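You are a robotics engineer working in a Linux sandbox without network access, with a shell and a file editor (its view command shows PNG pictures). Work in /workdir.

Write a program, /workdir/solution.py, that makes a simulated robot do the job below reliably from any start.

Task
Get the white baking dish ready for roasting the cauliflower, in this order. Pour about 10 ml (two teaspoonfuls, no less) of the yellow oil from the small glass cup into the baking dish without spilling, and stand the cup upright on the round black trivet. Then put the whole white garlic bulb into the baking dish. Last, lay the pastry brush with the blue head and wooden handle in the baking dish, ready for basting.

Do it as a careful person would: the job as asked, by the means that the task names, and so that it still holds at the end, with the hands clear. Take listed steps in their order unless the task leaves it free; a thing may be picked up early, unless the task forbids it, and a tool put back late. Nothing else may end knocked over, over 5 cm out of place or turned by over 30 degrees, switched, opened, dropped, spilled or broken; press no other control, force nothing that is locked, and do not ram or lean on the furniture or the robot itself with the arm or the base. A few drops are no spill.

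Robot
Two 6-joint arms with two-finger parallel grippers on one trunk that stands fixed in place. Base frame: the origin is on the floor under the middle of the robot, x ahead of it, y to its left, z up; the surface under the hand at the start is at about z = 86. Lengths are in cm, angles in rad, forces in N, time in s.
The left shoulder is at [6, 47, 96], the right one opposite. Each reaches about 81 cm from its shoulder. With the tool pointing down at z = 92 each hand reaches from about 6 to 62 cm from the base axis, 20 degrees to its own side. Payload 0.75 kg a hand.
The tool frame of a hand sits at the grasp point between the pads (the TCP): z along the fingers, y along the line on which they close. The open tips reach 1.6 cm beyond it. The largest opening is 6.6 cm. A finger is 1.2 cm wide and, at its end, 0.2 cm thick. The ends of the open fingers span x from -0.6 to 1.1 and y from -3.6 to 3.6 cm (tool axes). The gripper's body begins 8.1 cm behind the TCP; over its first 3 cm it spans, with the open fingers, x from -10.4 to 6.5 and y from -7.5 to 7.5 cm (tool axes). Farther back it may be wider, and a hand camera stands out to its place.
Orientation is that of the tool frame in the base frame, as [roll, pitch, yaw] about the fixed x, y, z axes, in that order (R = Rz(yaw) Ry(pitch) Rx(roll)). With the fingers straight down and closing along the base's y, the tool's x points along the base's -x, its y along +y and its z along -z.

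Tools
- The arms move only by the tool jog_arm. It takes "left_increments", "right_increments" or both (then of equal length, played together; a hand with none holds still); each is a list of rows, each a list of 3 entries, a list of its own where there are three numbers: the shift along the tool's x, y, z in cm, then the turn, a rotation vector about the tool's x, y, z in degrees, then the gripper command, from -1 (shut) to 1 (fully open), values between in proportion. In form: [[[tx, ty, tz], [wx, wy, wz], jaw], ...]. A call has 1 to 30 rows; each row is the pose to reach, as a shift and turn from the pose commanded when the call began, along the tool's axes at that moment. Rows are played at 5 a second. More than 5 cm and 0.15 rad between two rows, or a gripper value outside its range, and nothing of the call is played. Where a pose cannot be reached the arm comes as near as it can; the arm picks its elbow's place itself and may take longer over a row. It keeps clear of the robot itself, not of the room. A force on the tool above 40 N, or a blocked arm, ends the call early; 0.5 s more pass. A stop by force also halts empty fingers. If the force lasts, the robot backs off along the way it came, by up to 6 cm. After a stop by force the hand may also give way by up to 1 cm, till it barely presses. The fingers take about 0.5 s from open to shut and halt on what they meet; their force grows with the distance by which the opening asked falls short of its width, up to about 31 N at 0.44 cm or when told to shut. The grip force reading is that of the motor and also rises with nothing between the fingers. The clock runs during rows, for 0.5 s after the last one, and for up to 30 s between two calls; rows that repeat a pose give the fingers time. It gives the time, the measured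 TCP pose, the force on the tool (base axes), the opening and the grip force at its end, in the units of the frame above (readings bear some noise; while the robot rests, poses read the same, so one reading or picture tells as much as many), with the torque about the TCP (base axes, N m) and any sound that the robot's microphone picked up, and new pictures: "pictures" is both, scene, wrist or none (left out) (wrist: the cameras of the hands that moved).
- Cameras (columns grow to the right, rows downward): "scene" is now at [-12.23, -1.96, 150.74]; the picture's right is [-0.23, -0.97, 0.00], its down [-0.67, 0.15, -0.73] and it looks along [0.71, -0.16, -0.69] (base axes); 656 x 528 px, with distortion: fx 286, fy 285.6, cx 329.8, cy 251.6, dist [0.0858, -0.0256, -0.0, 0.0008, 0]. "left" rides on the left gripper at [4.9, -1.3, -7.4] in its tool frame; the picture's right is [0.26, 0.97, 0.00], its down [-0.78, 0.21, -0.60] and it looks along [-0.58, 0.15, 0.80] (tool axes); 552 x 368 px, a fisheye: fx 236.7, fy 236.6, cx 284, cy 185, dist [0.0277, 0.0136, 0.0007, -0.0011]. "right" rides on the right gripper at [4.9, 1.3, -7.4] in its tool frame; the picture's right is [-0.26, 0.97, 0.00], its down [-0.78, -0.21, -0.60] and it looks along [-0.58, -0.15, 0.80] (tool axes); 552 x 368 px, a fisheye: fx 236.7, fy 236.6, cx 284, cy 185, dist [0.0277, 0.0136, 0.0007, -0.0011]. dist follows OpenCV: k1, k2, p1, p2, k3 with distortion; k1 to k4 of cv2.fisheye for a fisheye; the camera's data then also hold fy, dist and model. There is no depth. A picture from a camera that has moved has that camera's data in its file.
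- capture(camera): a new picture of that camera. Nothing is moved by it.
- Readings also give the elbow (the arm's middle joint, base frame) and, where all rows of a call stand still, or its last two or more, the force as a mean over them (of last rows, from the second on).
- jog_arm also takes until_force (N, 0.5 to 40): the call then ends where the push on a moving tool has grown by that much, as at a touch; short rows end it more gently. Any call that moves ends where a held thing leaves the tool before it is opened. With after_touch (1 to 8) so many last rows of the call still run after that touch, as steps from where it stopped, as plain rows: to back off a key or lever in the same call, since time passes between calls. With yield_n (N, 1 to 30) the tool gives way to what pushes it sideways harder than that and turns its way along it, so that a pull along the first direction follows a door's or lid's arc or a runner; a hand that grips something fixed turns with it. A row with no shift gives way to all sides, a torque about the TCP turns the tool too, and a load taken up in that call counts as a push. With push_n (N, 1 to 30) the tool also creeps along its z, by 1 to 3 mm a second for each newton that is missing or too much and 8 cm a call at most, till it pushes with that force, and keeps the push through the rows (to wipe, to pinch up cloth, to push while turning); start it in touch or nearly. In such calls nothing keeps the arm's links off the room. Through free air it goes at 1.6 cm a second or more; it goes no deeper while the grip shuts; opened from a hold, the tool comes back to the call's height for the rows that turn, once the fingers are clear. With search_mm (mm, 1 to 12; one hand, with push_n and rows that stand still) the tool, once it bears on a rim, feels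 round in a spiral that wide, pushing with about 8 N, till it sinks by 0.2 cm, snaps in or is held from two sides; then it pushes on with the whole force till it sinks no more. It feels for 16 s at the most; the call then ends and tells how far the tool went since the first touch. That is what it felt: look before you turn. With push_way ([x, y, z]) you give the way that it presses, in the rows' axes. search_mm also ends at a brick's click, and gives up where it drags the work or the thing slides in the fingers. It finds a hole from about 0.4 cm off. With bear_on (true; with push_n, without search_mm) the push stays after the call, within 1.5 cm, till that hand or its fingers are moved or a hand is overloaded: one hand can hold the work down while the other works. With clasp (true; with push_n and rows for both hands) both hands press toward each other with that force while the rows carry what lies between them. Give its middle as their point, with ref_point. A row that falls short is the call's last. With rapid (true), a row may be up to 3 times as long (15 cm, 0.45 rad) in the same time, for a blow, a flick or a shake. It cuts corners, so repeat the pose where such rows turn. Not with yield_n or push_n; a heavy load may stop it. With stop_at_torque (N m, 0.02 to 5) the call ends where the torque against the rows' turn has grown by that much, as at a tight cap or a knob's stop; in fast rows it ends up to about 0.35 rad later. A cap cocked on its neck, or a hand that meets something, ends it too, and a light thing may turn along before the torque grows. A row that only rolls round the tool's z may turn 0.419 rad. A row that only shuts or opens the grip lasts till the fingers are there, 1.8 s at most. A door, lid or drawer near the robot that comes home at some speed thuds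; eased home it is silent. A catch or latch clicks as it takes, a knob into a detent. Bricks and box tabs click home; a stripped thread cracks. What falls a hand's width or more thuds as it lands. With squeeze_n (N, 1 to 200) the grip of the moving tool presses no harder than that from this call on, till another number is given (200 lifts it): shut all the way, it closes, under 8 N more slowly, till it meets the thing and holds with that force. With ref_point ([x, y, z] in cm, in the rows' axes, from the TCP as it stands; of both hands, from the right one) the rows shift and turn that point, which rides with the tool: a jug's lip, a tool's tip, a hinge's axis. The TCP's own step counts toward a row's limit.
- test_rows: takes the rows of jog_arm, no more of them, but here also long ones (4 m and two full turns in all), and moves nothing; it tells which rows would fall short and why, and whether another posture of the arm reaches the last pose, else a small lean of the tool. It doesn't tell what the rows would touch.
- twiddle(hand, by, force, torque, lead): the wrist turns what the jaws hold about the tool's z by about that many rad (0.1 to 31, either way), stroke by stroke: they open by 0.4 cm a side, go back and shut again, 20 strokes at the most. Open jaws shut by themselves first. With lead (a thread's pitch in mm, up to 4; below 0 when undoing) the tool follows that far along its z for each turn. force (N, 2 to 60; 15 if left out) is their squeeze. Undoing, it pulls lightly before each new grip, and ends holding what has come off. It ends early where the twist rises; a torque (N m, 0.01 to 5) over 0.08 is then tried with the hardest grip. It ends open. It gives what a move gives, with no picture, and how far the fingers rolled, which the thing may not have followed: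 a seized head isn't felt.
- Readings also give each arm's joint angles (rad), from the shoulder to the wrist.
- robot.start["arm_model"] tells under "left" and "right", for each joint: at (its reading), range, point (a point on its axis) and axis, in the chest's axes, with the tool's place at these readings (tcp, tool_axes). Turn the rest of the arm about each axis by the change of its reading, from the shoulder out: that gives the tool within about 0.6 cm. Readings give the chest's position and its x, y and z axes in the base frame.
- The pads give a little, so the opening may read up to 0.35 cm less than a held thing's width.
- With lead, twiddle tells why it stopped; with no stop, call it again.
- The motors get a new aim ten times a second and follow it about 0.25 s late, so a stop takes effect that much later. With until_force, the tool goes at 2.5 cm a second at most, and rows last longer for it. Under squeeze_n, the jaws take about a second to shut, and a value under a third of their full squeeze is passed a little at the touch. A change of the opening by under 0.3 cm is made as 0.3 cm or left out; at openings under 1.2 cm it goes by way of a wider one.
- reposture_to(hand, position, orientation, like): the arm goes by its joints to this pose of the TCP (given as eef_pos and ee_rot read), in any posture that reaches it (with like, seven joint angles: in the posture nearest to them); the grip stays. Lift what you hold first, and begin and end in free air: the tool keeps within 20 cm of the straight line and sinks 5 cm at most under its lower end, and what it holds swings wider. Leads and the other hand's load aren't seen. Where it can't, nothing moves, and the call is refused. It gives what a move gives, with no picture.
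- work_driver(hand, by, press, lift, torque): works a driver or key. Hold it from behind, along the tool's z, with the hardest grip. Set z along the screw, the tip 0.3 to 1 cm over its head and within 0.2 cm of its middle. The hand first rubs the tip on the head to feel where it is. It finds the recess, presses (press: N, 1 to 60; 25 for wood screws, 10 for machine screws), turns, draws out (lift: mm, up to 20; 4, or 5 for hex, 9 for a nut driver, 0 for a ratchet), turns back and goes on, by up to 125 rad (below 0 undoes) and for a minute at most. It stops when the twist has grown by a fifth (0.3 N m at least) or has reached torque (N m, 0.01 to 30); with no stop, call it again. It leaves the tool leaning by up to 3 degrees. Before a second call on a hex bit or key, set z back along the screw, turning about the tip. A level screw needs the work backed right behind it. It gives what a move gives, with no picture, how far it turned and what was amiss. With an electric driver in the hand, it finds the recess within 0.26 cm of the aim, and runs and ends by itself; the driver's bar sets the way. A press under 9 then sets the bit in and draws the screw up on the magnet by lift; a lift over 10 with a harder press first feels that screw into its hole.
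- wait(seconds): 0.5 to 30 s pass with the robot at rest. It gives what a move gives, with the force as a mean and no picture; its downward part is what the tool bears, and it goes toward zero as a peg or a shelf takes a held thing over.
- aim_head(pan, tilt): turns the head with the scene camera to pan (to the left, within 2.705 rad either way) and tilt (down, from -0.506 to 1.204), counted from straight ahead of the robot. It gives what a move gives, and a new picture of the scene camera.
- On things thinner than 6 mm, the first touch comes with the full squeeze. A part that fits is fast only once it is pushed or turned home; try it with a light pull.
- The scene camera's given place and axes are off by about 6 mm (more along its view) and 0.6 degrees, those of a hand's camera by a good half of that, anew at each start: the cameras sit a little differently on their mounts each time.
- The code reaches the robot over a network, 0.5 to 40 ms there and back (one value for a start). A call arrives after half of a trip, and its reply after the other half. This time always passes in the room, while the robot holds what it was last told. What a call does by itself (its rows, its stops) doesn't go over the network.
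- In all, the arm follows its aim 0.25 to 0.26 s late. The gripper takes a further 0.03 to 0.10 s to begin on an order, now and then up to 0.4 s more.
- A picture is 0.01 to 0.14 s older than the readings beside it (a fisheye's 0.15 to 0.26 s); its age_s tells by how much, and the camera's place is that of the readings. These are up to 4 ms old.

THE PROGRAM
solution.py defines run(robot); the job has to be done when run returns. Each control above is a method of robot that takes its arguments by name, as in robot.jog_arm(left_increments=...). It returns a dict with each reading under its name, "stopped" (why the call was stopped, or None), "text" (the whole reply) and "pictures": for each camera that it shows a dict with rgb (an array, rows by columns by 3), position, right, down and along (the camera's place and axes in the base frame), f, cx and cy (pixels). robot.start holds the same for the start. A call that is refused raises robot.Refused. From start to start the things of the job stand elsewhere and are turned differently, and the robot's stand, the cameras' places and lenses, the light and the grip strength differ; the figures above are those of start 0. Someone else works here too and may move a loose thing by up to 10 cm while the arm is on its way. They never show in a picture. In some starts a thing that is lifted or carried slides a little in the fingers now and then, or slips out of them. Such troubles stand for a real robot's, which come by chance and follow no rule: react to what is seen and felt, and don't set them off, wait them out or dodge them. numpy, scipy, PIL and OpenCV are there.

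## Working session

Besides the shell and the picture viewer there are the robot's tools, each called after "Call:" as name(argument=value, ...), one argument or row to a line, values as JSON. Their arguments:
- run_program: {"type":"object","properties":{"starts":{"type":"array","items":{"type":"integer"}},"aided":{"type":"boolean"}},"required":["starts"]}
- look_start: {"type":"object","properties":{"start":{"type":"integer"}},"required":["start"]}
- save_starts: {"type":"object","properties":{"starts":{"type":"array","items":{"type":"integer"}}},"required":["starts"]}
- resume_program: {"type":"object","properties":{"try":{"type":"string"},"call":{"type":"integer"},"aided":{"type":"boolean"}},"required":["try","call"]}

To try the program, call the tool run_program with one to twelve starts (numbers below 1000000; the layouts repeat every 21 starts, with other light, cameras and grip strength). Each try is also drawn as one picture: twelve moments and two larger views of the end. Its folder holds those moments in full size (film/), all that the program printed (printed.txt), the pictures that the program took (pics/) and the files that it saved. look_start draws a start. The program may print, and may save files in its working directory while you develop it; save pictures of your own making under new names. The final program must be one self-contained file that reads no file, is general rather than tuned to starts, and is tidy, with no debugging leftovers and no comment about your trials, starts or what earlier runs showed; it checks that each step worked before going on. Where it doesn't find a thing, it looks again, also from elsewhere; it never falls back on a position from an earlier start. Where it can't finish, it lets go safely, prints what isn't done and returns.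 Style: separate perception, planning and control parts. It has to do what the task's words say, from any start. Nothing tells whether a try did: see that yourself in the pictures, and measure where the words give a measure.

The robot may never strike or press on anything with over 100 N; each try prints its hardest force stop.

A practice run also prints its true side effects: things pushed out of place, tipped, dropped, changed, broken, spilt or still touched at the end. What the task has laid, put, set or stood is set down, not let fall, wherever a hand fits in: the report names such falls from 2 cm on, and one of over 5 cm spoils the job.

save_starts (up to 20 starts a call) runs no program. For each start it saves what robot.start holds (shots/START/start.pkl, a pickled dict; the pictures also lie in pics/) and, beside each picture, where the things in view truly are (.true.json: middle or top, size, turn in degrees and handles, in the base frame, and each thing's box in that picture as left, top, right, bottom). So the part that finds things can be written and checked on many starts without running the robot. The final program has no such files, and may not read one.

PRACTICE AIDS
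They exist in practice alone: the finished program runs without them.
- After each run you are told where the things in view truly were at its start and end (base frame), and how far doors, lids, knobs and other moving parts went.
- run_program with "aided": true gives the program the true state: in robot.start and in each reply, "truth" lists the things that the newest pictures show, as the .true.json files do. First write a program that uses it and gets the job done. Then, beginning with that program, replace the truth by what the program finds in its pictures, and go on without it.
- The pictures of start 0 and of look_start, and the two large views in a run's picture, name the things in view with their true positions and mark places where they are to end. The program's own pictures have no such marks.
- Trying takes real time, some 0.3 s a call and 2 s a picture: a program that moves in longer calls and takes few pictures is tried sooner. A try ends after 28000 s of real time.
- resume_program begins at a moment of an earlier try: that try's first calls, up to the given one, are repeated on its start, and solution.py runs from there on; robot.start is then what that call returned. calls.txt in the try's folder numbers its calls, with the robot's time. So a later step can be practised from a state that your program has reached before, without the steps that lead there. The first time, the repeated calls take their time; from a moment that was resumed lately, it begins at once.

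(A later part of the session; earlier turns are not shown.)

Call:
run_program(
  starts=[1005,1013,1014,1015,1016,1017,1018,1019,1020,1021,1022,1026],
)

```text
start 1005: the program ran to its end; ended at 273 s after 160 calls; force stops 0; side effects: none; picture: runs/038_start1005/film.png
truly, at the start (base frame, cm): glass oil cup middle [79.2, -24.2, 88.2], turned -17.0 degrees; baking dish middle [39.2, -10.1, 88.7], turned 99.0 degrees; trivet middle [59.8, -42.4, 86.9], turned -84.0 degrees; garlic bulb middle [42.3, -36.9, 88.6], turned 171.0 degrees; pastry brush middle [50.9, 26.5, 86.6], turned 103.0 degrees; hot plate dial middle [64.4, 50.5, 89.2], turned to -0.0 degrees (shut 0.0, open -240.0); seasoning dish middle [63.2, -26.8, 87.2], turned -91.0 degrees; steel pot middle [78.5, 53.5, 99.9], turned -90.0 degrees; pepper dish middle [63.8, -14.8, 87.2], turned -90.0 degrees; hot plate middle [78.4, 53.5, 89.7], turned -90.0 degrees
truly, at the end (base frame, cm): glass oil cup middle [60.4, -42.4, 90.0], turned -43.0 degrees; baking dish middle [39.2, -10.1, 88.7], turned 99.0 degrees; trivet middle [59.8, -42.4, 86.9], turned -84.0 degrees; garlic bulb middle [43.6, -15.1, 89.2], turned -168.0 degrees; pastry brush middle [34.9, -10.5, 87.2], turned 97.0 degrees; hot plate dial middle [64.4, 50.5, 89.2], turned to -0.0 degrees (shut 0.0, open -240.0); teaspoon middle [62.5, -63.0, 86.7], turned -86.0 degrees
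truly, parts that move: hot plate dial turns from 0 (shut) to -240 (open) degrees: -0 at the start, -0 to -0 on the way, -0 at the end
Poured about 11.2 ml.
Done.

start 1013: the program ran to its end; ended at 306 s after 179 calls; force stops 0; side effects: none; picture: runs/038_start1013/film.png
truly, at the start (base frame, cm): glass oil cup middle [74.3, -26.7, 88.2], turned -59.0 degrees; baking dish middle [37.1, -2.6, 88.7], turned 113.0 degrees; trivet middle [52.2, -40.7, 86.9], turned 179.0 degrees; garlic bulb middle [38.7, -27.6, 88.6], turned 3.0 degrees; pastry brush middle [43.2, 28.6, 86.6], turned 128.0 degrees; hot plate dial middle [59.4, 50.5, 89.2], turned to -0.0 degrees (shut 0.0, open -240.0)
truly, at the end (base frame, cm): glass oil cup middle [52.6, -40.6, 90.0], turned -51.0 degrees; baking dish middle [37.1, -2.6, 88.7], turned 113.0 degrees; trivet middle [52.2, -40.7, 86.9], turned 179.0 degrees; garlic bulb middle [38.6, 4.1, 89.2], turned 30.0 degrees; pastry brush middle [33.0, -4.5, 87.2], turned 112.0 degrees; hot plate dial middle [59.4, 50.5, 89.2], turned to -0.0 degrees (shut 0.0, open -240.0); teaspoon middle [57.5, -63.0, 86.7], turned -86.0 degrees; steel pot middle [73.5, 53.5, 99.9], turned -90.0 degrees
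truly, parts that move: hot plate dial turns from 0 (shut) to -240 (open) degrees: -0 at the start, -0 to -0 on the way, -0 at the end
Poured about 12.4 ml.
Done.

start 1014: the program ran to its end; ended at 278 s after 163 calls; force stops 0; side effects: none; picture: runs/038_start1014/film.png
truly, at the start (base frame, cm): glass oil cup middle [77.2, -23.5, 88.2], turned 100.0 degrees; baking dish middle [35.4, -1.2, 88.7], turned 0.0 degrees; trivet middle [32.6, -44.8, 86.9], turned 13.0 degrees; garlic bulb middle [32.0, -21.3, 88.6], turned -163.0 degrees; pastry brush middle [30.7, 30.9, 86.6], turned 6.0 degrees; hot plate dial middle [59.4, 55.5, 89.2], turned to -0.0 degrees (shut 0.0, open -240.0); steel pot middle [73.5, 58.5, 99.9], turned -90.0 degrees; seasoning dish middle [58.2, -21.8, 87.2], turned -91.0 degrees; pepper dish middle [58.8, -9.8, 87.2], turned -90.0 degrees; hot plate middle [73.4, 58.5, 89.7], turned -90.0 degrees
truly, at the end (base frame, cm): glass oil cup middle [32.8, -44.8, 90.0], turned 153.0 degrees; baking dish middle [35.4, -1.2, 88.7], turned 0.0 degrees; trivet middle [32.6, -44.8, 86.9], turned 13.0 degrees; garlic bulb middle [29.2, -4.8, 89.2], turned -147.0 degrees; pastry brush middle [34.6, 3.0, 87.2], turned 1.0 degrees; hot plate dial middle [59.4, 55.5, 89.2], turned to -0.0 degrees (shut 0.0, open -240.0); teaspoon middle [57.5, -58.0, 86.7], turned -86.0 degrees; steel pot middle [73.5, 58.5, 99.9], turned -90.0 degrees; whisk middle [68.0, -71.5, 88.3], turned 2.0 degrees
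truly, parts that move: hot plate dial turns from 0 (shut) to -240 (open) degrees: -0 at the start, -0 to -0 on the way, -0 at the end
Poured about 12.7 ml.
Done.

start 1015: the program ran to its end; ended at 269 s after 158 calls; force stops 0; side effects: none; picture: runs/038_start1015/film.png
truly, at the start (base frame, cm): glass oil cup middle [69.8, -26.6, 88.2], turned 34.0 degrees; baking dish middle [35.4, -9.8, 88.7], turned 1.0 degrees; trivet middle [34.8, -50.0, 86.9], turned -5.0 degrees; garlic bulb middle [38.6, -29.1, 88.6], turned 160.0 degrees; pastry brush middle [46.4, 23.7, 86.6], turned 20.0 degrees; hot plate dial middle [59.4, 50.5, 89.2], turned to -0.0 degrees (shut 0.0, open -240.0); seasoning dish middle [58.2, -26.9, 87.2], turned -91.0 degrees; steel pot middle [73.5, 53.5, 99.9], turned -90.0 degrees; pepper dish middle [58.8, -14.8, 87.2], turned -90.0 degrees; hot plate middle [73.4, 53.5, 89.7], turned -90.0 degrees; teaspoon middle [57.5, -63.0, 86.7], turned -86.0 degrees
truly, at the end (base frame, cm): glass oil cup middle [35.2, -50.4, 90.0], turned -31.0 degrees; baking dish middle [35.4, -9.8, 88.7], turned 1.0 degrees; trivet middle [34.8, -50.0, 86.9], turned -5.0 degrees; garlic bulb middle [29.5, -13.0, 89.2], turned -173.0 degrees; pastry brush middle [34.9, -5.6, 87.2], turned 2.0 degrees; hot plate dial middle [59.4, 50.5, 89.2], turned to -0.0 degrees (shut 0.0, open -240.0); teaspoon middle [57.5, -63.0, 86.7], turned -86.0 degrees; steel pot middle [73.5, 53.5, 99.9], turned -90.0 degrees; hot plate middle [73.4, 53.5, 89.7], turned -90.0 degrees
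truly, parts that move: hot plate dial turns from 0 (shut) to -240 (open) degrees: -0 at the start, -0 to -0 on the way, -0 at the end
Poured about 11.6 ml.
Done.

start 1016: the program ran to its end; ended at 269 s after 161 calls; force stops 0; side effects: none; picture: runs/038_start1016/film.png
truly, at the start (base frame, cm): glass oil cup middle [72.7, -23.3, 88.2], turned -14.0 degrees; baking dish middle [34.9, -8.9, 88.7], turned 174.0 degrees; trivet middle [41.8, -47.2, 86.9], turned -14.0 degrees; garlic bulb middle [33.6, -28.2, 88.6], turned 72.0 degrees; pastry brush middle [43.1, 18.0, 86.6], turned 161.0 degrees; hot plate dial middle [59.4, 50.5, 89.2], turned to -0.0 degrees (shut 0.0, open -240.0); seasoning dish middle [58.2, -26.9, 87.2], turned -91.0 degrees; pepper dish middle [58.8, -14.8, 87.2], turned -90.0 degrees
truly, at the end (base frame, cm): glass oil cup middle [42.5, -47.3, 90.0], turned -26.0 degrees; baking dish middle [34.9, -8.9, 88.7], turned 174.0 degrees; trivet middle [41.8, -47.2, 86.9], turned -14.0 degrees; garlic bulb middle [28.6, -11.4, 89.2], turned 96.0 degrees; pastry brush middle [35.3, -4.3, 87.2], turned 172.0 degrees; hot plate dial middle [59.4, 50.5, 89.2], turned to -0.0 degrees (shut 0.0, open -240.0); teaspoon middle [57.5, -63.0, 86.7], turned -86.0 degrees; steel pot middle [73.5, 53.5, 99.9], turned -90.0 degrees
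truly, parts that move: hot plate dial turns from 0 (shut) to -240 (open) degrees: -0 at the start, -0 to -0 on the way, -0 at the end
Poured about 12.5 ml.
Done.

start 1017: the program ran to its end; ended at 289 s after 171 calls; force stops 0; side effects: none; picture: runs/038_start1017/film.png
truly, at the start (base frame, cm): glass oil cup middle [78.8, -28.2, 88.2], turned 127.0 degrees; baking dish middle [36.2, -12.8, 88.7], turned 173.0 degrees; trivet middle [41.0, -50.5, 86.9], turned -9.0 degrees; garlic bulb middle [34.5, -30.3, 88.6], turned -168.0 degrees; pastry brush middle [34.5, 28.2, 86.6], turned -82.0 degrees; hot plate dial middle [59.4, 50.5, 89.2], turned to -0.0 degrees (shut 0.0, open -240.0); steel pot middle [73.5, 53.5, 99.9], turned -90.0 degrees; seasoning dish middle [58.2, -26.9, 87.2], turned -91.0 degrees; hot plate middle [73.4, 53.5, 89.7], turned -90.0 degrees; pepper dish middle [58.8, -14.8, 87.2], turned -90.0 degrees; teaspoon middle [57.5, -63.0, 86.7], turned -86.0 degrees
truly, at the end (base frame, cm): glass oil cup middle [41.2, -50.8, 90.0], turned 149.0 degrees; baking dish middle [36.2, -12.8, 88.7], turned 173.0 degrees; trivet middle [41.0, -50.5, 86.9], turned -9.0 degrees; garlic bulb middle [29.8, -15.5, 89.2], turned -146.0 degrees; pastry brush middle [37.2, -8.8, 87.2], turned 173.0 degrees; hot plate dial middle [59.4, 50.5, 89.2], turned to -0.0 degrees (shut 0.0, open -240.0); teaspoon middle [57.5, -63.0, 86.7], turned -86.0 degrees; steel pot middle [73.5, 53.5, 99.9], turned -90.0 degrees
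truly, parts that move: hot plate dial turns from 0 (shut) to -240 (open) degrees: -0 at the start, -0 to -0 on the way, -0 at the end
Poured about 11.5 ml.
Setback: the brush is no longer where it was.
Done.

start 1018: the program ran to its end; ended at 277 s after 160 calls; force stops 0; side effects: none; picture: runs/038_start1018/film.png
truly, at the start (base frame, cm): glass oil cup middle [68.8, -24.1, 88.2], turned 179.0 degrees; baking dish middle [34.5, 4.5, 88.7], turned -2.0 degrees; trivet middle [42.1, -39.1, 86.9], turned 171.0 degrees; garlic bulb middle [30.7, -15.1, 88.6], turned -101.0 degrees; pastry brush middle [40.2, 30.0, 86.6], turned 159.0 degrees; salt dish middle [59.0, 1.0, 87.2], turned -91.0 degrees; pepper dish middle [58.8, -9.8, 87.2], turned -90.0 degrees; teaspoon middle [57.5, -58.0, 86.7], turned -86.0 degrees
truly, at the end (base frame, cm): glass oil cup middle [42.7, -39.3, 90.0], turned 175.0 degrees; baking dish middle [34.5, 4.5, 88.7], turned -2.0 degrees; trivet middle [42.1, -39.1, 86.9], turned 171.0 degrees; garlic bulb middle [28.7, 0.8, 89.2], turned -88.0 degrees; pastry brush middle [34.5, 8.6, 87.2], turned -2.0 degrees; hot plate dial middle [59.4, 55.5, 89.2], turned to -0.0 degrees (shut 0.0, open -240.0); teaspoon middle [57.5, -58.0, 86.7], turned -86.0 degrees; steel pot middle [73.5, 58.5, 99.9], turned -90.0 degrees; whisk middle [68.0, -71.5, 88.3], turned 2.0 degrees
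truly, parts that move: hot plate dial turns from 0 (shut) to -240 (open) degrees: -0 at the start, -0 to -0 on the way, -0 at the end
Poured about 12.3 ml.
Done.

start 1019: the program ran to its end; ended at 306 s after 159 calls; force stops 0; side effects: none; picture: runs/038_start1019/film.png
truly, at the start (base frame, cm): glass oil cup middle [68.4, -10.6, 88.2], turned -23.0 degrees; baking dish middle [40.8, 11.9, 88.7], turned -89.0 degrees; trivet middle [38.9, -30.5, 86.9], turned -87.0 degrees; garlic bulb middle [30.7, -11.4, 88.6], turned 26.0 degrees; pastry brush middle [36.7, 36.1, 86.6], turned 2.0 degrees; salt dish middle [59.0, 11.0, 87.2], turned -91.0 degrees; teaspoon middle [57.5, -48.0, 86.7], turned -86.0 degrees; pepper dish middle [58.8, 0.2, 87.2], turned -90.0 degrees
truly, at the end (base frame, cm): glass oil cup middle [39.3, -30.3, 90.0], turned -13.0 degrees; baking dish middle [40.8, 11.9, 88.7], turned -89.0 degrees; trivet middle [38.9, -30.5, 86.9], turned -87.0 degrees; garlic bulb middle [37.8, 6.0, 89.2], turned 31.0 degrees; pastry brush middle [45.1, 11.6, 87.2], turned 91.0 degrees; teaspoon middle [57.5, -48.0, 86.7], turned -86.0 degrees; hot plate dial middle [59.4, 65.5, 89.2], turned to -0.0 degrees (shut 0.0, open -240.0); whisk middle [68.0, -61.5, 88.3], turned 2.0 degrees
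truly, parts that move: hot plate dial turns from 0 (shut) to -240 (open) degrees: -0 at the start, -0 to -0 on the way, -0 at the end
Poured about 11.3 ml.
Done.

start 1020: the program ran to its end; ended at 296 s after 172 calls; force stops 0; side effects: none; picture: runs/038_start1020/film.png
truly, at the start (base frame, cm): glass oil cup middle [73.1, -34.8, 88.2], turned -82.0 degrees; baking dish middle [42.5, -4.7, 88.7], turned 87.0 degrees; trivet middle [36.8, -45.4, 86.9], turned 167.0 degrees; garlic bulb middle [47.5, -28.1, 88.6], turned 145.0 degrees; pastry brush middle [45.6, 24.0, 86.6], turned -102.0 degrees; salt dish middle [64.0, -4.0, 87.2], turned -91.0 degrees
truly, at the end (base frame, cm): glass oil cup middle [37.5, -45.8, 90.0], turned -133.0 degrees; baking dish middle [42.5, -4.7, 88.7], turned 87.0 degrees; trivet middle [36.8, -45.4, 86.9], turned 167.0 degrees; garlic bulb middle [46.0, -10.1, 89.2], turned 163.0 degrees; pastry brush middle [38.2, -4.2, 87.2], turned 89.0 degrees; hot plate dial middle [64.4, 50.5, 89.2], turned to -0.0 degrees (shut 0.0, open -240.0); teaspoon middle [62.5, -63.0, 86.7], turned -86.0 degrees
truly, parts that move: hot plate dial turns from 0 (shut) to -240 (open) degrees: -0 at the start, -0 to -0 on the way, -0 at the end
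Poured about 12.3 ml.
Done.

start 1021: the program ran to its end; ended at 278 s after 160 calls; force stops 0; side effects: none; picture: runs/038_start1021/film.png
truly, at the start (base frame, cm): glass oil cup middle [74.8, -22.3, 88.2], turned 58.0 degrees; baking dish middle [38.0, -1.0, 88.7], turned -90.0 degrees; trivet middle [38.8, -41.4, 86.9], turned 154.0 degrees; garlic bulb middle [38.0, -24.3, 88.6], turned 13.0 degrees; pastry brush middle [48.7, 21.8, 86.6], turned 166.0 degrees; salt dish middle [59.0, 1.0, 87.2], turned -91.0 degrees; seasoning dish middle [58.2, -21.9, 87.2], turned -91.0 degrees; pepper dish middle [58.8, -9.8, 87.2], turned -90.0 degrees
truly, at the end (base frame, cm): glass oil cup middle [39.0, -41.3, 90.0], turned 90.0 degrees; baking dish middle [38.0, -1.0, 88.7], turned -90.0 degrees; trivet middle [38.8, -41.4, 86.9], turned 154.0 degrees; garlic bulb middle [41.3, -7.2, 89.2], turned 24.0 degrees; pastry brush middle [33.4, -0.9, 87.2], turned 88.0 degrees; hot plate dial middle [59.4, 55.5, 89.2], turned to -0.0 degrees (shut 0.0, open -240.0); teaspoon middle [57.5, -58.0, 86.7], turned -86.0 degrees; steel pot middle [73.5, 58.5, 99.9], turned -90.0 degrees; whisk middle [68.0, -71.5, 88.3], turned 2.0 degrees
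truly, parts that move: hot plate dial turns from 0 (shut) to -240 (open) degrees: -0 at the start, -0 to -0 on the way, -0 at the end
Poured about 12.0 ml.
Done.

start 1022: the program ran to its end; ended at 290 s after 168 calls; force stops 0; side effects: none; picture: runs/038_start1022/film.png
truly, at the start (base frame, cm): glass oil cup middle [79.3, -28.6, 88.2], turned 169.0 degrees; baking dish middle [43.0, -6.0, 88.7], turned -90.0 degrees; trivet middle [55.8, -42.8, 86.9], turned 82.0 degrees; garlic bulb middle [34.0, -36.9, 88.6], turned -95.0 degrees; pastry brush middle [37.1, 20.7, 86.6], turned -38.0 degrees; seasoning dish middle [63.2, -26.8, 87.2], turned -91.0 degrees; hot plate dial middle [64.4, 50.5, 89.2], turned to -0.0 degrees (shut 0.0, open -240.0)
truly, at the end (base frame, cm): glass oil cup middle [56.2, -42.8, 90.0], turned 162.0 degrees; baking dish middle [43.0, -6.0, 88.7], turned -90.0 degrees; trivet middle [55.8, -42.8, 86.9], turned 82.0 degrees; garlic bulb middle [46.9, -11.5, 89.2], turned -74.0 degrees; pastry brush middle [39.0, -5.3, 87.2], turned -89.0 degrees; hot plate dial middle [64.4, 50.5, 89.2], turned to -0.0 degrees (shut 0.0, open -240.0); teaspoon middle [62.5, -63.0, 86.7], turned -86.0 degrees
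truly, parts that move: hot plate dial turns from 0 (shut) to -240 (open) degrees: -0 at the start, -0 to -0 on the way, -0 at the end
Poured about 12.7 ml.
Done.

start 1026: the program ran to its end; ended at 308 s after 182 calls; force stops 0; side effects: none; picture: runs/038_start1026/film.png
truly, at the start (base frame, cm): glass oil cup middle [79.2, -24.2, 88.2], turned -17.0 degrees; baking dish middle [39.2, -10.1, 88.7], turned 99.0 degrees; trivet middle [59.8, -42.4, 86.9], turned -84.0 degrees; garlic bulb middle [42.3, -36.9, 88.6], turned 171.0 degrees; pastry brush middle [50.9, 26.5, 86.6], turned 103.0 degrees; hot plate dial middle [64.4, 50.5, 89.2], turned to -0.0 degrees (shut 0.0, open -240.0); seasoning dish middle [63.2, -26.9, 87.2], turned -91.0 degrees; pepper dish middle [63.8, -14.8, 87.2], turned -90.0 degrees; steel pot middle [78.5, 53.5, 99.9], turned -90.0 degrees; hot plate middle [78.4, 53.5, 89.7], turned -90.0 degrees
truly, at the end (base frame, cm): glass oil cup middle [59.4, -43.1, 90.0], turned -37.0 degrees; baking dish middle [39.2, -10.1, 88.7], turned 99.0 degrees; trivet middle [59.8, -42.4, 86.9], turned -84.0 degrees; garlic bulb middle [41.7, -3.8, 89.2], turned -154.0 degrees; pastry brush middle [35.0, -10.9, 87.2], turned 99.0 degrees; hot plate dial middle [64.4, 50.5, 89.2], turned to -0.0 degrees (shut 0.0, open -240.0); teaspoon middle [62.5, -63.0, 86.7], turned -86.0 degrees
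truly, parts that move: hot plate dial turns from 0 (shut) to -240 (open) degrees: -0 at the start, -0 to -0 on the way, -0 at the end
Poured about 11.0 ml.
Setback: the left hand lost what it held.
Done.
```

```bash
cd /workdir/dev; grep -A45 "find_brush s" ../runs/038_start1026/log.txt | cut -c1-170 | head -70; grep -h SOUND ../runs/038_*/log.txt | head; grep -B3 -A8 "PRINT Setback" ../runs/038_start1017/log.txt | cut -c1-170
```

```text
    find_brush s [50.18 27.21 86.  ] yaw 104 tilt 0.0 q0.50 0.2s | true None 
#145 t242.6 l [49.8 28.8 99.9] err [0.2 0.  0.4] [-0. -0.  0.] q [ 1.5  0.5  1.2 -1.3] w 3.8 
#146 t244.6 l [49.8 28.8 93.9] err [ 0.3 -0.   0.3] [-0. -1. -0.] q [ 1.7  0.6  1.  -1.4] w 3.8 
    find_brush w [50.76 27.13 86.  ] yaw 103 tilt 0.0 q0.65 0.4s | true None 
#148 t247.1 l [50.4 28.7 90.4] err [ 0.  0. -0.] [-0.  0.  0.] q [ 1.7  0.6  0.9 -1.5] w 3.8 
    find_brush w [50.83 27.03 86.  ] yaw 103 tilt 0.0 q0.70 0.5s | true None 
#150 t249.7 l [50.5 28.6 87.9] err [0.2 0.1 0.1] [ 0. -0.  0.] q [ 1.7  0.6  0.9 -1.5] w 3.8 
    take 2.06 32.6
STOPPED 152 stopped in row 5 (left hand): the held thing left the tool; the commanded pose is now the measured one
#152 t254.5 l [50.5 28.5 95.4] err [-0.1  0.  -3.6] [ 0.  0. -0.] q [ 1.7  0.6  1.  -1.4] w 0.0 stopped in row 5 (left hand): the held thing left the tool; the commanded 
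PRINT Setback: the left hand lost what it held.
#154 t259.8 l [50.4 28.6 99. ] err [-0.1 -0.   0.2] [0. 0. 0.] q [ 1.5  0.5  1.2 -1.3] w 3.8 
#155 t263.7 l [ 33.9  49.4 112. ] err [-0.1 -0.1 -0.2] [-1.  0. -0.] q [ 1.6  0.   1.7 -0. ] w 3.8 
    find_dish s [39.26 -9.89 86.  ] yaw 100 tilt 0.0 q0.33 0.3s | true None 
    find_brush s None q0.00 0.0s | true None 
    find_brush_in_dish s None q0.00 0.0s | true None 
    find_brush s None q0.00 0.0s | true None 
    find_brush_in_dish s None q0.00 0.0s | true None 
    find_brush s None q0.00 0.0s | true None 
    find_brush_in_dish s None q0.00 0.0s | true None 
    find_dish s [39.26 -9.89 86.  ] yaw 100 tilt 0.0 q0.33 0.4s | true None 
    find_brush s [50.32 27.38 86.  ] yaw 102 tilt 0.0 q0.50 0.1s | true None 
#165 t273.9 l [50.  28.9 99.9] err [-0.  -0.   0.4] [-0. -0.  0.] q [ 1.5  0.5  1.2 -1.3] w 3.8 
#166 t275.9 l [50.  28.9 93.9] err [ 0.1 -0.1  0.2] [-0. -0. -0.] q [ 1.7  0.6  1.  -1.4] w 3.8 
    find_brush w [50.87 27.31 86.  ] yaw 102 tilt 0.0 q0.65 0.5s | true None 
#168 t278.4 l [50.5 28.9 90.4] err [ 0.1 -0.1  0.1] [ 0. -0. -0.] q [ 1.7  0.6  1.  -1.5] w 3.8 
    find_brush w [50.81 27.29 86.  ] yaw 103 tilt 0.0 q0.69 0.5s | true None 
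#170 t281.0 l [50.4 28.9 87.9] err [ 0.1 -0.   0.1] [ 0. -0. -0.] q [ 1.7  0.6  0.9 -1.5] w 3.8 
    take 2.06 32.7
#172 t285.8 l [50.5 28.8 95.5] err [-0.1  0.2 -0.3] [1. 1. 0.] q [ 1.6  0.5  1.1 -1.4] w 2.06 
#173 t291.4 l [34.7 -9.1 96.1] err [ 0.2  0.  -0.6] [ 1. -1.  0.] q [ 0.9  0.2  1.  -0.4] w 2.02 
#174 t292.7 l [34.7 -9.1 96.1] err [ 0.1 -0.1 -0.5] [ 1. -1. -0.] q [ 0.9  0.2  1.  -0.4] w 2.02 
    dish_has_moved s False q0.28 0.4s | true None 
#176 t295.5 l [34.7 -9.1 90.1] err [-0.  -0.  -0.2] [ 0. -0.  0.] q [ 1.1  0.2  0.9 -0.5] w 2.02 
#177 t297.2 l [34.7 -9.1 88.7] err [ 0.1  0.  -0.1] [0. 0. 0.] q [ 1.1  0.2  0.8 -0.5] w 2.02 
#179 t303.0 l [34.7 -9.1 96.8] err [-0.   0.   0.1] [ 0. -0. -0.] q [ 0.9  0.2  1.1 -0.4] w 2.92 
#180 t307.9 l [ 33.9  49.4 112. ] err [-0.1 -0.5 -0.2] [-2. -0. -1.] q [ 1.7  0.   1.7 -0. ] w 2.92 
    find_dish s [39.22 -9.89 86.  ] yaw 100 tilt 0.0 q0.31 0.3s | true None 
    find_brush s [ 34.86 -10.51  86.6 ] yaw 99 tilt 0.0 q0.67 0.2s | true None 
    find_brush_in_dish s [ 34.86 -10.51  86.6 ] yaw 99 tilt 0.0 q0.67 0.2s | true None 
PRINT Done.
    find_brush w None q0.15 0.1s | true None 
#149 t242.3 l [35.8 26.2 99.9] err [-0.2  0.1 -0.3] [0. 0. 0.] q [ 1.7 -0.1  1.5 -0.7] w 3.81 
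    find_brush w None q0.10 0.1s | true None 
PRINT Setback: the brush is no longer where it was.
#151 t246.4 l [ 33.9  49.4 112. ] err [-0.  -0.2 -0.1] [-1.  0. -0.] q [ 1.6  0.   1.8 -0. ] w 3.81 
    find_dish s [ 36.63 -13.42  86.  ] yaw -9 tilt 0.0 q0.25 0.3s | true None 
    find_brush s [42.89 28.21 86.  ] yaw -74 tilt 0.0 q0.55 0.2s | true None 
#154 t252.0 l [43.2 27.  99.8] err [0.1 0.  0.1] [ 0. -0. -0.] q [ 1.4 -0.1  1.6 -0.7] w 3.81 
#155 t253.9 l [43.2 27.  93.8] err [0.1 0.  0.1] [ 0. -0.  0.] q [ 1.5 -0.1  1.4 -0.7] w 3.81 
    find_brush w [43.35 28.16 86.  ] yaw -74 tilt 0.0 q0.71 0.4s | true None 
#157 t256.1 l [43.7 27.  90.3] err [-0.1 -0.1  0. ] [0. 0. 0.] q [ 1.5 -0.1  1.3 -0.7] w 3.81 
    find_brush w [43.46 28.04 86.  ] yaw -74 tilt 0.0 q0.68 0.2s | true None 
```

View /workdir/runs/038_start1026/film.png

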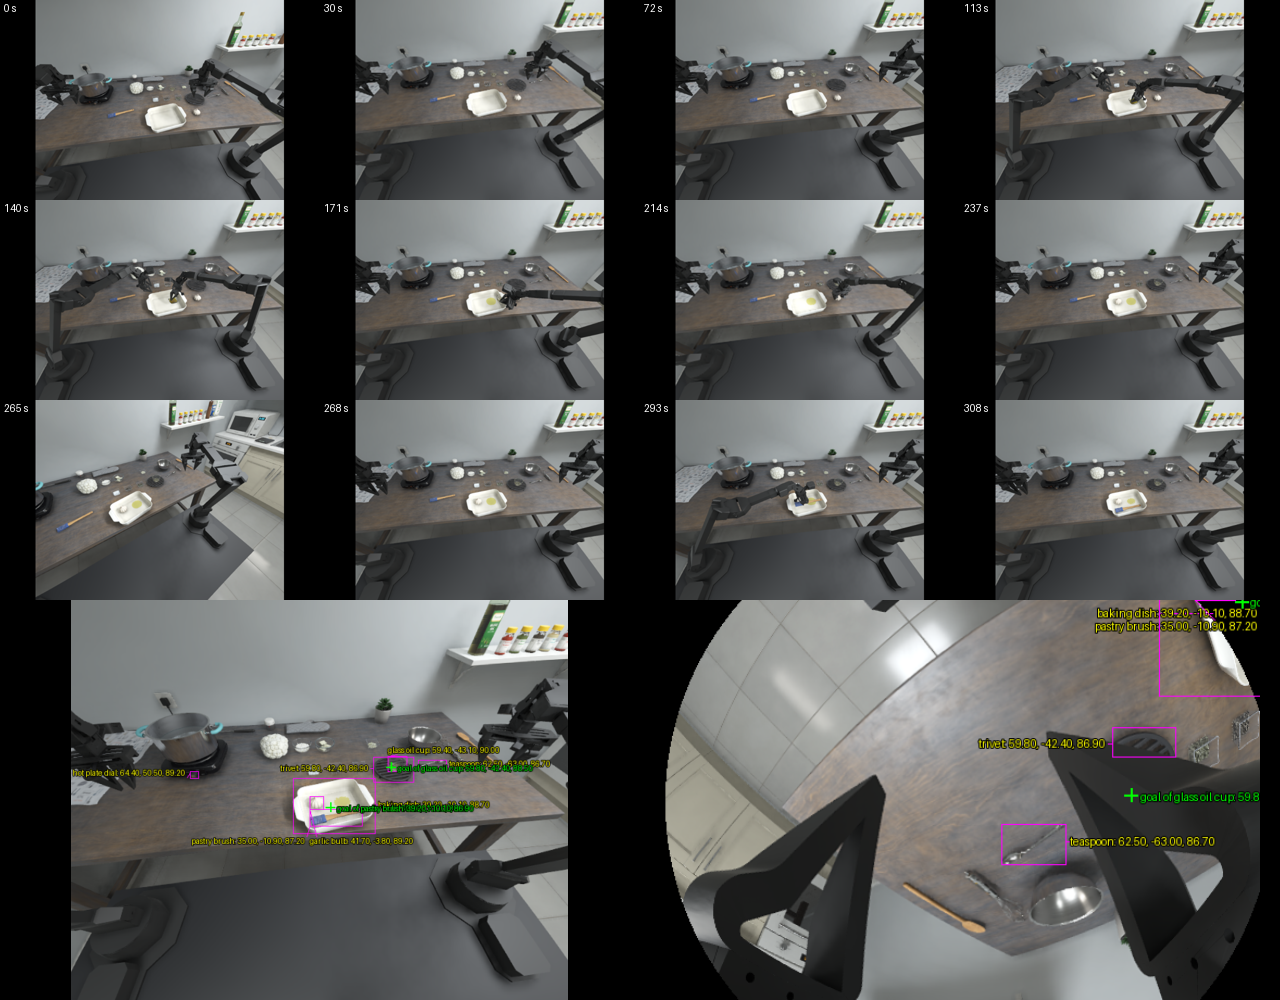

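```bash
cd /workdir/dev; python marg.py '038_*' | cut -c1-260
```

```text
cup guess 12 med 0.89 low ['0.84 038_1020#35', '0.84 038_1017#35', '0.86 038_1018#35'] MISS []
cup ring 36 med 0.55 low ['0.29 038_1026#43', '0.36 038_1026#41', '0.45 038_1020#39'] MISS []
dish fullness 64 med 0.96 low ['0.81 038_1015#157', '0.85 038_1017#170', '0.87 038_1018#159'] MISS []
find_brush_s0 14 med 0.59 low ['0.50 038_1026#164', '0.50 038_1005#142', '0.50 038_1026#144'] MISS []
find_brush_s2 15 med 0.68 low ['0.52 038_1019#159', '0.64 038_1022#168', '0.65 038_1014#163'] MISS ['0.00 038_1026#157', '0.00 038_1026#159', '0.00 038_1026#161']
find_brush_w1 28 med 0.70 low ['0.60 038_1022#151', '0.63 038_1022#153', '0.64 038_1015#146'] MISS ['0.13 038_1005#145', '0.13 038_1017#148', '0.01 038_1017#150']
find_cup_w1 36 med 0.62 low ['0.48 038_1020#39', '0.49 038_1021#39', '0.50 038_1005#39'] MISS []
find_cup_w2 12 med 0.51 low ['0.46 038_1005#118', '0.48 038_1013#138', '0.49 038_1016#121'] MISS []
find_dish_s 64 med 0.27 low ['0.19 038_1022#167', '0.21 038_1016#160', '0.22 038_1020#171'] MISS []
find_garlic_in_dish_s 12 med 0.58 low ['0.43 038_1021#139', '0.46 038_1019#139', '0.48 038_1018#138'] MISS []
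find_garlic_w 36 med 0.76 low ['0.58 038_1026#130', '0.60 038_1013#147', '0.61 038_1022#134'] MISS []
find_held_cup_w 61 med 0.51 low ['0.32 038_1026#47', '0.35 038_1026#49', '0.37 038_1020#115'] MISS []
find_trivet_s 36 med 0.65 low ['0.53 038_1022#122', '0.56 038_1020#126', '0.56 038_1005#116'] MISS []
garlic guess 12 med 0.54 low ['0.45 038_1014#35', '0.52 038_1015#35', '0.52 038_1013#35'] MISS []
```

Call:
run_program(
  starts=[2001,2002,2003,2004,2005,2006,2007,2008,2009,2010,2011,2012],
)

```text
start 2001: the program ran to its end; ended at 275 s after 171 calls; force stops 0; side effects: none; picture: runs/039_start2001/film.png
truly, at the start (base frame, cm): glass oil cup middle [77.2, -23.5, 88.2], turned 100.0 degrees; baking dish middle [35.4, -1.2, 88.7], turned 0.0 degrees; trivet middle [32.6, -44.8, 86.9], turned 13.0 degrees; garlic bulb middle [32.0, -21.3, 88.6], turned -163.0 degrees; pastry brush middle [30.7, 30.9, 86.6], turned 6.0 degrees; hot plate dial middle [59.4, 55.5, 89.2], turned to -0.0 degrees (shut 0.0, open -240.0); seasoning dish middle [58.2, -21.8, 87.2], turned -91.0 degrees; steel pot middle [73.5, 58.5, 99.9], turned -90.0 degrees; pepper dish middle [58.8, -9.8, 87.2], turned -90.0 degrees; hot plate middle [73.4, 58.5, 89.7], turned -90.0 degrees
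truly, at the end (base frame, cm): glass oil cup middle [33.0, -44.7, 90.0], turned 149.0 degrees; baking dish middle [35.4, -1.2, 88.7], turned 0.0 degrees; trivet middle [32.6, -44.8, 86.9], turned 13.0 degrees; garlic bulb middle [29.2, -4.3, 89.2], turned -146.0 degrees; pastry brush middle [34.6, 3.6, 87.2], turned 0.0 degrees; hot plate dial middle [59.4, 55.5, 89.2], turned to -0.0 degrees (shut 0.0, open -240.0); teaspoon middle [57.5, -58.0, 86.7], turned -86.0 degrees; steel pot middle [73.5, 58.5, 99.9], turned -90.0 degrees; whisk middle [68.0, -71.5, 88.3], turned 2.0 degrees
truly, parts that move: hot plate dial turns from 0 (shut) to -240 (open) degrees: -0 at the start, -0 to -0 on the way, -0 at the end
Poured about 11.7 ml.
Done.

start 2002: the program ran to its end; ended at 262 s after 162 calls; force stops 0; side effects: none; picture: runs/039_start2002/film.png
truly, at the start (base frame, cm): glass oil cup middle [69.8, -26.6, 88.2], turned 34.0 degrees; baking dish middle [35.4, -9.8, 88.7], turned 1.0 degrees; trivet middle [34.8, -50.0, 86.9], turned -5.0 degrees; garlic bulb middle [38.6, -29.1, 88.6], turned 160.0 degrees; pastry brush middle [46.4, 23.7, 86.6], turned 20.0 degrees; hot plate dial middle [59.4, 50.5, 89.2], turned to -0.0 degrees (shut 0.0, open -240.0); seasoning dish middle [58.2, -26.9, 87.2], turned -91.0 degrees; pepper dish middle [58.8, -14.8, 87.2], turned -90.0 degrees
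truly, at the end (base frame, cm): glass oil cup middle [35.0, -50.4, 90.0], turned -37.0 degrees; baking dish middle [35.4, -9.8, 88.7], turned 1.0 degrees; trivet middle [34.8, -50.0, 86.9], turned -5.0 degrees; garlic bulb middle [29.5, -13.0, 89.2], turned -173.0 degrees; pastry brush middle [35.0, -5.5, 87.2], turned -2.0 degrees; hot plate dial middle [59.4, 50.5, 89.2], turned to -0.0 degrees (shut 0.0, open -240.0); teaspoon middle [57.5, -63.0, 86.7], turned -86.0 degrees; steel pot middle [73.5, 53.5, 99.9], turned -90.0 degrees; hot plate middle [73.4, 53.5, 89.7], turned -90.0 degrees
truly, parts that move: hot plate dial turns from 0 (shut) to -240 (open) degrees: -0 at the start, -0 to -0 on the way, -0 at the end
Poured about 11.0 ml.
Done.

start 2003: the program ran to its end; ended at 258 s after 157 calls; force stops 0; side effects: none; picture: runs/039_start2003/film.png
truly, at the start (base frame, cm): glass oil cup middle [72.7, -23.3, 88.2], turned -14.0 degrees; baking dish middle [34.9, -8.9, 88.7], turned 174.0 degrees; trivet middle [41.8, -47.2, 86.9], turned -14.0 degrees; garlic bulb middle [33.6, -28.2, 88.6], turned 72.0 degrees; pastry brush middle [43.1, 18.0, 86.6], turned 161.0 degrees; hot plate dial middle [59.4, 50.5, 89.2], turned to -0.0 degrees (shut 0.0, open -240.0); seasoning dish middle [58.2, -26.8, 87.2], turned -91.0 degrees; steel pot middle [73.5, 53.5, 99.9], turned -90.0 degrees; pepper dish middle [58.8, -14.8, 87.2], turned -90.0 degrees; hot plate middle [73.4, 53.5, 89.7], turned -90.0 degrees; salt dish middle [59.0, -4.0, 87.2], turned -91.0 degrees
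truly, at the end (base frame, cm): glass oil cup middle [42.2, -47.2, 90.0], turned 1.0 degrees; baking dish middle [34.9, -8.9, 88.7], turned 174.0 degrees; trivet middle [41.8, -47.2, 86.9], turned -14.0 degrees; garlic bulb middle [28.7, -11.5, 89.2], turned 96.0 degrees; pastry brush middle [34.9, -4.1, 87.2], turned 175.0 degrees; hot plate dial middle [59.4, 50.5, 89.2], turned to -0.0 degrees (shut 0.0, open -240.0); teaspoon middle [57.5, -63.0, 86.7], turned -86.0 degrees; steel pot middle [73.5, 53.5, 99.9], turned -90.0 degrees
truly, parts that move: hot plate dial turns from 0 (shut) to -240 (open) degrees: -0 at the start, -0 to -0 on the way, -0 at the end
Poured about 12.9 ml.
Done.

start 2004: the program ran to its end; ended at 267 s after 158 calls; force stops 0; side effects: none; picture: runs/039_start2004/film.png
truly, at the start (base frame, cm): glass oil cup middle [78.8, -28.2, 88.2], turned 127.0 degrees; baking dish middle [36.2, -12.8, 88.7], turned 174.0 degrees; trivet middle [41.0, -50.5, 86.9], turned -9.0 degrees; garlic bulb middle [34.5, -30.3, 88.6], turned -168.0 degrees; pastry brush middle [34.5, 28.2, 86.6], turned -82.0 degrees; hot plate dial middle [59.4, 50.5, 89.2], turned to -0.0 degrees (shut 0.0, open -240.0); steel pot middle [73.5, 53.5, 99.9], turned -90.0 degrees; seasoning dish middle [58.2, -26.8, 87.2], turned -91.0 degrees; hot plate middle [73.4, 53.5, 89.7], turned -90.0 degrees; pepper dish middle [58.8, -14.8, 87.2], turned -90.0 degrees
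truly, at the end (base frame, cm): glass oil cup middle [41.3, -50.7, 90.0], turned 57.0 degrees; baking dish middle [36.2, -12.7, 88.7], turned 174.0 degrees; trivet middle [41.0, -50.5, 86.9], turned -9.0 degrees; garlic bulb middle [29.8, -15.1, 89.2], turned -146.0 degrees; pastry brush middle [36.9, -8.8, 87.2], turned 171.0 degrees; hot plate dial middle [59.4, 50.5, 89.2], turned to -0.0 degrees (shut 0.0, open -240.0); teaspoon middle [57.5, -63.0, 86.7], turned -86.0 degrees; steel pot middle [73.5, 53.5, 99.9], turned -90.0 degrees
truly, parts that move: hot plate dial turns from 0 (shut) to -240 (open) degrees: -0 at the start, -0 to -0 on the way, -0 at the end
Poured about 12.3 ml.
Done.

start 2005: the program ran to its end; ended at 278 s after 165 calls; force stops 0; side effects: none; picture: runs/039_start2005/film.png
truly, at the start (base frame, cm): glass oil cup middle [68.8, -24.1, 88.2], turned 179.0 degrees; baking dish middle [34.5, 4.5, 88.7], turned -2.0 degrees; trivet middle [42.1, -39.1, 86.9], turned 171.0 degrees; garlic bulb middle [30.7, -15.1, 88.6], turned -101.0 degrees; pastry brush middle [40.2, 30.0, 86.6], turned 159.0 degrees; salt dish middle [59.0, 1.0, 87.2], turned -91.0 degrees; teaspoon middle [57.5, -58.0, 86.7], turned -86.0 degrees; pepper dish middle [58.8, -9.8, 87.2], turned -90.0 degrees
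truly, at the end (base frame, cm): glass oil cup middle [42.2, -39.4, 90.0], turned 177.0 degrees; baking dish middle [34.5, 4.5, 88.7], turned -2.0 degrees; trivet middle [42.1, -39.1, 86.9], turned 171.0 degrees; garlic bulb middle [28.9, 0.8, 89.2], turned -88.0 degrees; pastry brush middle [34.3, 8.4, 87.2], turned -2.0 degrees; hot plate dial middle [59.4, 55.5, 89.2], turned to -0.0 degrees (shut 0.0, open -240.0); teaspoon middle [57.5, -58.0, 86.7], turned -86.0 degrees; steel pot middle [73.5, 58.5, 99.9], turned -90.0 degrees; whisk middle [68.0, -71.5, 88.3], turned 2.0 degrees
truly, parts that move: hot plate dial turns from 0 (shut) to -240 (open) degrees: -0 at the start, -0 to -0 on the way, -0 at the end
Poured about 13.7 ml.
Done.

start 2006: the program ran to its end; ended at 300 s after 164 calls; force stops 0; side effects: none; picture: runs/039_start2006/film.png
truly, at the start (base frame, cm): glass oil cup middle [68.4, -10.6, 88.2], turned -23.0 degrees; baking dish middle [40.8, 11.9, 88.7], turned -89.0 degrees; trivet middle [38.9, -30.5, 86.9], turned -87.0 degrees; garlic bulb middle [30.7, -11.4, 88.6], turned 26.0 degrees; pastry brush middle [36.7, 36.1, 86.6], turned 2.0 degrees; salt dish middle [59.0, 11.0, 87.2], turned -91.0 degrees; teaspoon middle [57.5, -48.0, 86.7], turned -86.0 degrees; pepper dish middle [58.8, 0.2, 87.2], turned -90.0 degrees
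truly, at the end (base frame, cm): glass oil cup middle [39.0, -30.5, 90.0], turned -47.0 degrees; baking dish middle [40.8, 11.9, 88.7], turned -89.0 degrees; trivet middle [38.9, -30.5, 86.9], turned -87.0 degrees; garlic bulb middle [37.9, 6.2, 89.2], turned 26.0 degrees; pastry brush middle [45.3, 10.7, 87.2], turned 93.0 degrees; teaspoon middle [57.5, -48.0, 86.7], turned -86.0 degrees; hot plate dial middle [59.4, 65.5, 89.2], turned to -0.0 degrees (shut 0.0, open -240.0); whisk middle [68.0, -61.5, 88.3], turned 2.0 degrees
truly, parts that move: hot plate dial turns from 0 (shut) to -240 (open) degrees: -0 at the start, -0 to -0 on the way, -0 at the end
Poured about 11.4 ml.
Done.

start 2007: the program ran to its end; ended at 270 s after 159 calls; force stops 0; side effects: none; picture: runs/039_start2007/film.png
truly, at the start (base frame, cm): glass oil cup middle [73.1, -34.8, 88.2], turned -82.0 degrees; baking dish middle [42.5, -4.7, 88.7], turned 87.0 degrees; trivet middle [36.8, -45.4, 86.9], turned 167.0 degrees; garlic bulb middle [47.5, -28.1, 88.6], turned 145.0 degrees; pastry brush middle [45.6, 24.0, 86.6], turned -102.0 degrees; salt dish middle [64.0, -4.0, 87.2], turned -91.0 degrees
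truly, at the end (base frame, cm): glass oil cup middle [37.2, -45.5, 90.0], turned -129.0 degrees; baking dish middle [42.5, -4.7, 88.7], turned 87.0 degrees; trivet middle [36.8, -45.4, 86.9], turned 167.0 degrees; garlic bulb middle [46.2, -10.3, 89.2], turned 164.0 degrees; pastry brush middle [38.2, -4.3, 87.2], turned -95.0 degrees; hot plate dial middle [64.4, 50.5, 89.2], turned to -0.0 degrees (shut 0.0, open -240.0); teaspoon middle [62.5, -63.0, 86.7], turned -86.0 degrees
truly, parts that move: hot plate dial turns from 0 (shut) to -240 (open) degrees: -0 at the start, -0 to -0 on the way, -0 at the end
Poured about 11.5 ml.
Done.

start 2008: the program ran to its end; ended at 301 s after 183 calls; force stops 0; side effects: none; picture: runs/039_start2008/film.png
truly, at the start (base frame, cm): glass oil cup middle [74.8, -22.3, 88.2], turned 58.0 degrees; baking dish middle [38.0, -1.0, 88.7], turned -90.0 degrees; trivet middle [38.8, -41.4, 86.9], turned 154.0 degrees; garlic bulb middle [38.0, -24.3, 88.6], turned 14.0 degrees; pastry brush middle [48.7, 21.8, 86.6], turned 166.0 degrees; salt dish middle [59.0, 1.0, 87.2], turned -91.0 degrees; seasoning dish middle [58.2, -21.8, 87.2], turned -91.0 degrees; pepper dish middle [58.8, -9.8, 87.2], turned -90.0 degrees
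truly, at the end (base frame, cm): glass oil cup middle [39.0, -41.2, 90.0], turned 92.0 degrees; baking dish middle [38.0, -1.0, 88.7], turned -90.0 degrees; trivet middle [38.8, -41.4, 86.9], turned 154.0 degrees; garlic bulb middle [41.4, -6.8, 89.2], turned 26.0 degrees; pastry brush middle [33.6, -1.2, 87.2], turned 88.0 degrees; hot plate dial middle [59.4, 55.5, 89.2], turned to -0.0 degrees (shut 0.0, open -240.0); teaspoon middle [57.5, -58.0, 86.7], turned -86.0 degrees; steel pot middle [73.5, 58.5, 99.9], turned -90.0 degrees; whisk middle [68.0, -71.5, 88.3], turned 2.0 degrees
truly, parts that move: hot plate dial turns from 0 (shut) to -240 (open) degrees: -0 at the start, -0 to -0 on the way, -0 at the end
Poured about 12.2 ml.
Setback: the left hand lost what it held.
Done.

start 2009: the program ran to its end; ended at 89 s after 50 calls; force stops 2, the hardest at 40 N; side effects: none; picture: runs/039_start2009/film.png
truly, at the start (base frame, cm): glass oil cup middle [79.3, -28.6, 88.2], turned 169.0 degrees; baking dish middle [43.0, -6.0, 88.7], turned -90.0 degrees; trivet middle [55.8, -42.8, 86.9], turned 82.0 degrees; garlic bulb middle [34.0, -36.9, 88.6], turned -95.0 degrees; pastry brush middle [37.1, 20.7, 86.6], turned -38.0 degrees; hot plate dial middle [64.4, 50.5, 89.2], turned to -0.0 degrees (shut 0.0, open -240.0)
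truly, at the end (base frame, cm): glass oil cup middle [79.7, -29.2, 88.2], turned 170.0 degrees; baking dish middle [43.0, -6.0, 88.7], turned -90.0 degrees; trivet middle [55.8, -42.8, 86.9], turned 82.0 degrees; garlic bulb middle [34.0, -36.9, 88.6], turned -95.0 degrees; pastry brush middle [37.1, 20.7, 86.6], turned -38.0 degrees; garlic dish middle [82.6, -38.7, 87.2], turned -93.0 degrees; butter pat middle [83.2, -13.5, 87.6]; seasoning dish middle [63.2, -26.8, 87.2], turned -91.0 degrees; butter bowl middle [83.0, -11.9, 88.1], turned -90.0 degrees; butter pat middle [85.4, -11.1, 88.2]; pepper dish middle [63.8, -14.8, 87.2], turned -90.0 degrees; salt dish middle [64.0, -4.0, 87.2], turned -91.0 degrees; parmesan bowl middle [84.0, 0.7, 88.2], turned -90.0 degrees; oven glove middle [107.1, -3.9, 87.4], turned -88.0 degrees; small mixing bowl middle [77.5, -63.5, 89.9], turned -90.0 degrees; hot plate dial middle [64.4, 50.5, 89.2], turned to -0.0 degrees (shut 0.0, open -240.0)
truly, parts that move: hot plate dial turns from 0 (shut) to -240 (open) degrees: -0 at the start, -0 to -0 on the way, -0 at the end
Setback: the right hand missed its grip.
Setback: the right arm cannot reach [ 78. -26.  99.].
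Setback: the right arm cannot reach [ 78. -26.  99.].
Setback: the right arm cannot reach [ 78. -26.  99.].
Setback: the right arm cannot reach [ 78. -26.  99.].
Setback: the right arm cannot reach [ 78. -26.  99.].
Setback: the right arm cannot reach [ 78. -26.  99.].
Setback: the right arm cannot reach [ 78. -26.  99.].
Setback: the right arm cannot reach [ 78. -26.  99.].
Setback: the right arm cannot reach [ 78. -26.  99.].
Not done: pour the oil into the dish; stand the cup on the trivet; put the garlic into the dish; lay the brush in the dish.

start 2010: the program ran to its end; ended at 262 s after 156 calls; force stops 0; side effects: none; picture: runs/039_start2010/film.png
truly, at the start (base frame, cm): glass oil cup middle [66.6, -20.1, 88.2], turned 88.0 degrees; baking dish middle [37.3, -4.0, 88.7], turned -179.0 degrees; trivet middle [32.9, -43.5, 86.9], turned -135.0 degrees; garlic bulb middle [33.4, -24.8, 88.6], turned 71.0 degrees; pastry brush middle [39.1, 24.6, 86.6], turned 133.0 degrees; salt dish middle [59.0, 1.0, 87.2], turned -91.0 degrees; seasoning dish middle [58.2, -21.8, 87.2], turned -91.0 degrees; pepper dish middle [58.8, -9.8, 87.2], turned -90.0 degrees
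truly, at the end (base frame, cm): glass oil cup middle [33.4, -43.8, 90.0], turned 27.0 degrees; baking dish middle [37.3, -4.0, 88.7], turned -179.0 degrees; trivet middle [32.9, -43.5, 86.9], turned -134.0 degrees; garlic bulb middle [31.3, -7.3, 89.2], turned 91.0 degrees; pastry brush middle [37.3, 0.3, 87.2], turned 0.0 degrees; hot plate dial middle [59.4, 55.5, 89.2], turned to -0.0 degrees (shut 0.0, open -240.0); teaspoon middle [57.5, -58.0, 86.7], turned -86.0 degrees; steel pot middle [73.5, 58.5, 99.9], turned -90.0 degrees; whisk middle [68.0, -71.5, 88.3], turned 2.0 degrees; hot plate middle [73.4, 58.5, 89.7], turned -90.0 degrees
truly, parts that move: hot plate dial turns from 0 (shut) to -240 (open) degrees: -0 at the start, -0 to -0 on the way, -0 at the end
Poured about 12.0 ml.
Done.

start 2011: the program ran to its end; ended at 298 s after 180 calls; force stops 0; side effects: none; picture: runs/039_start2011/film.png
truly, at the start (base frame, cm): glass oil cup middle [69.1, -18.2, 88.2], turned -83.0 degrees; baking dish middle [37.0, 3.0, 88.7], turned -83.0 degrees; trivet middle [31.5, -34.7, 86.9], turned -12.0 degrees; garlic bulb middle [32.3, -18.6, 88.6], turned -110.0 degrees; pastry brush middle [35.1, 34.5, 86.6], turned 74.0 degrees; seasoning dish middle [58.2, -16.9, 87.2], turned -91.0 degrees; pepper dish middle [58.8, -4.8, 87.2], turned -90.0 degrees; salt dish middle [59.0, 6.0, 87.2], turned -91.0 degrees
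truly, at the end (base frame, cm): glass oil cup middle [32.3, -34.5, 90.0], turned -121.0 degrees; baking dish middle [37.0, 3.0, 88.7], turned -83.0 degrees; trivet middle [31.5, -34.7, 86.9], turned -12.0 degrees; garlic bulb middle [40.9, -2.4, 89.2], turned -104.0 degrees; pastry brush middle [32.6, 2.5, 87.2], turned 97.0 degrees; hot plate dial middle [59.4, 60.5, 89.2], turned to -0.0 degrees (shut 0.0, open -240.0); teaspoon middle [57.5, -53.0, 86.7], turned -86.0 degrees; whisk middle [68.0, -66.5, 88.3], turned 2.0 degrees; steel pot middle [73.5, 63.5, 99.9], turned -90.0 degrees
truly, parts that move: hot plate dial turns from 0 (shut) to -240 (open) degrees: -0 at the start, -0 to -0 on the way, -0 at the end
Poured about 11.5 ml.
Done.

start 2012: the program ran to its end; ended at 302 s after 181 calls; force stops 0; side effects: none; picture: runs/039_start2012/film.png
truly, at the start (base frame, cm): glass oil cup middle [69.6, -21.9, 88.2], turned 53.0 degrees; baking dish middle [36.2, 0.2, 88.7], turned -106.0 degrees; trivet middle [32.3, -42.0, 86.9], turned -128.0 degrees; garlic bulb middle [42.5, -23.4, 88.6], turned -31.0 degrees; pastry brush middle [37.6, 25.2, 86.6], turned -176.0 degrees; salt dish middle [59.0, 1.0, 87.2], turned -91.0 degrees; pepper dish middle [58.8, -9.8, 87.2], turned -90.0 degrees; teaspoon middle [57.5, -58.0, 86.7], turned -86.0 degrees
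truly, at the end (base frame, cm): glass oil cup middle [32.6, -42.2, 90.0], turned -14.0 degrees; baking dish middle [36.2, 0.2, 88.7], turned -106.0 degrees; trivet middle [32.3, -42.0, 86.9], turned -128.0 degrees; garlic bulb middle [37.5, -6.7, 89.2], turned -12.0 degrees; pastry brush middle [31.4, 1.4, 87.2], turned 72.0 degrees; hot plate dial middle [59.4, 55.5, 89.2], turned to -0.0 degrees (shut 0.0, open -240.0); teaspoon middle [57.5, -58.0, 86.7], turned -86.0 degrees; steel pot middle [73.5, 58.5, 99.9], turned -90.0 degrees; whisk middle [68.0, -71.5, 88.3], turned 2.0 degrees
truly, parts that move: hot plate dial turns from 0 (shut) to -240 (open) degrees: -0 at the start, -0 to -0 on the way, -0 at the end
Poured about 11.0 ml.
Setback: the left hand lost what it held.
Done.
```

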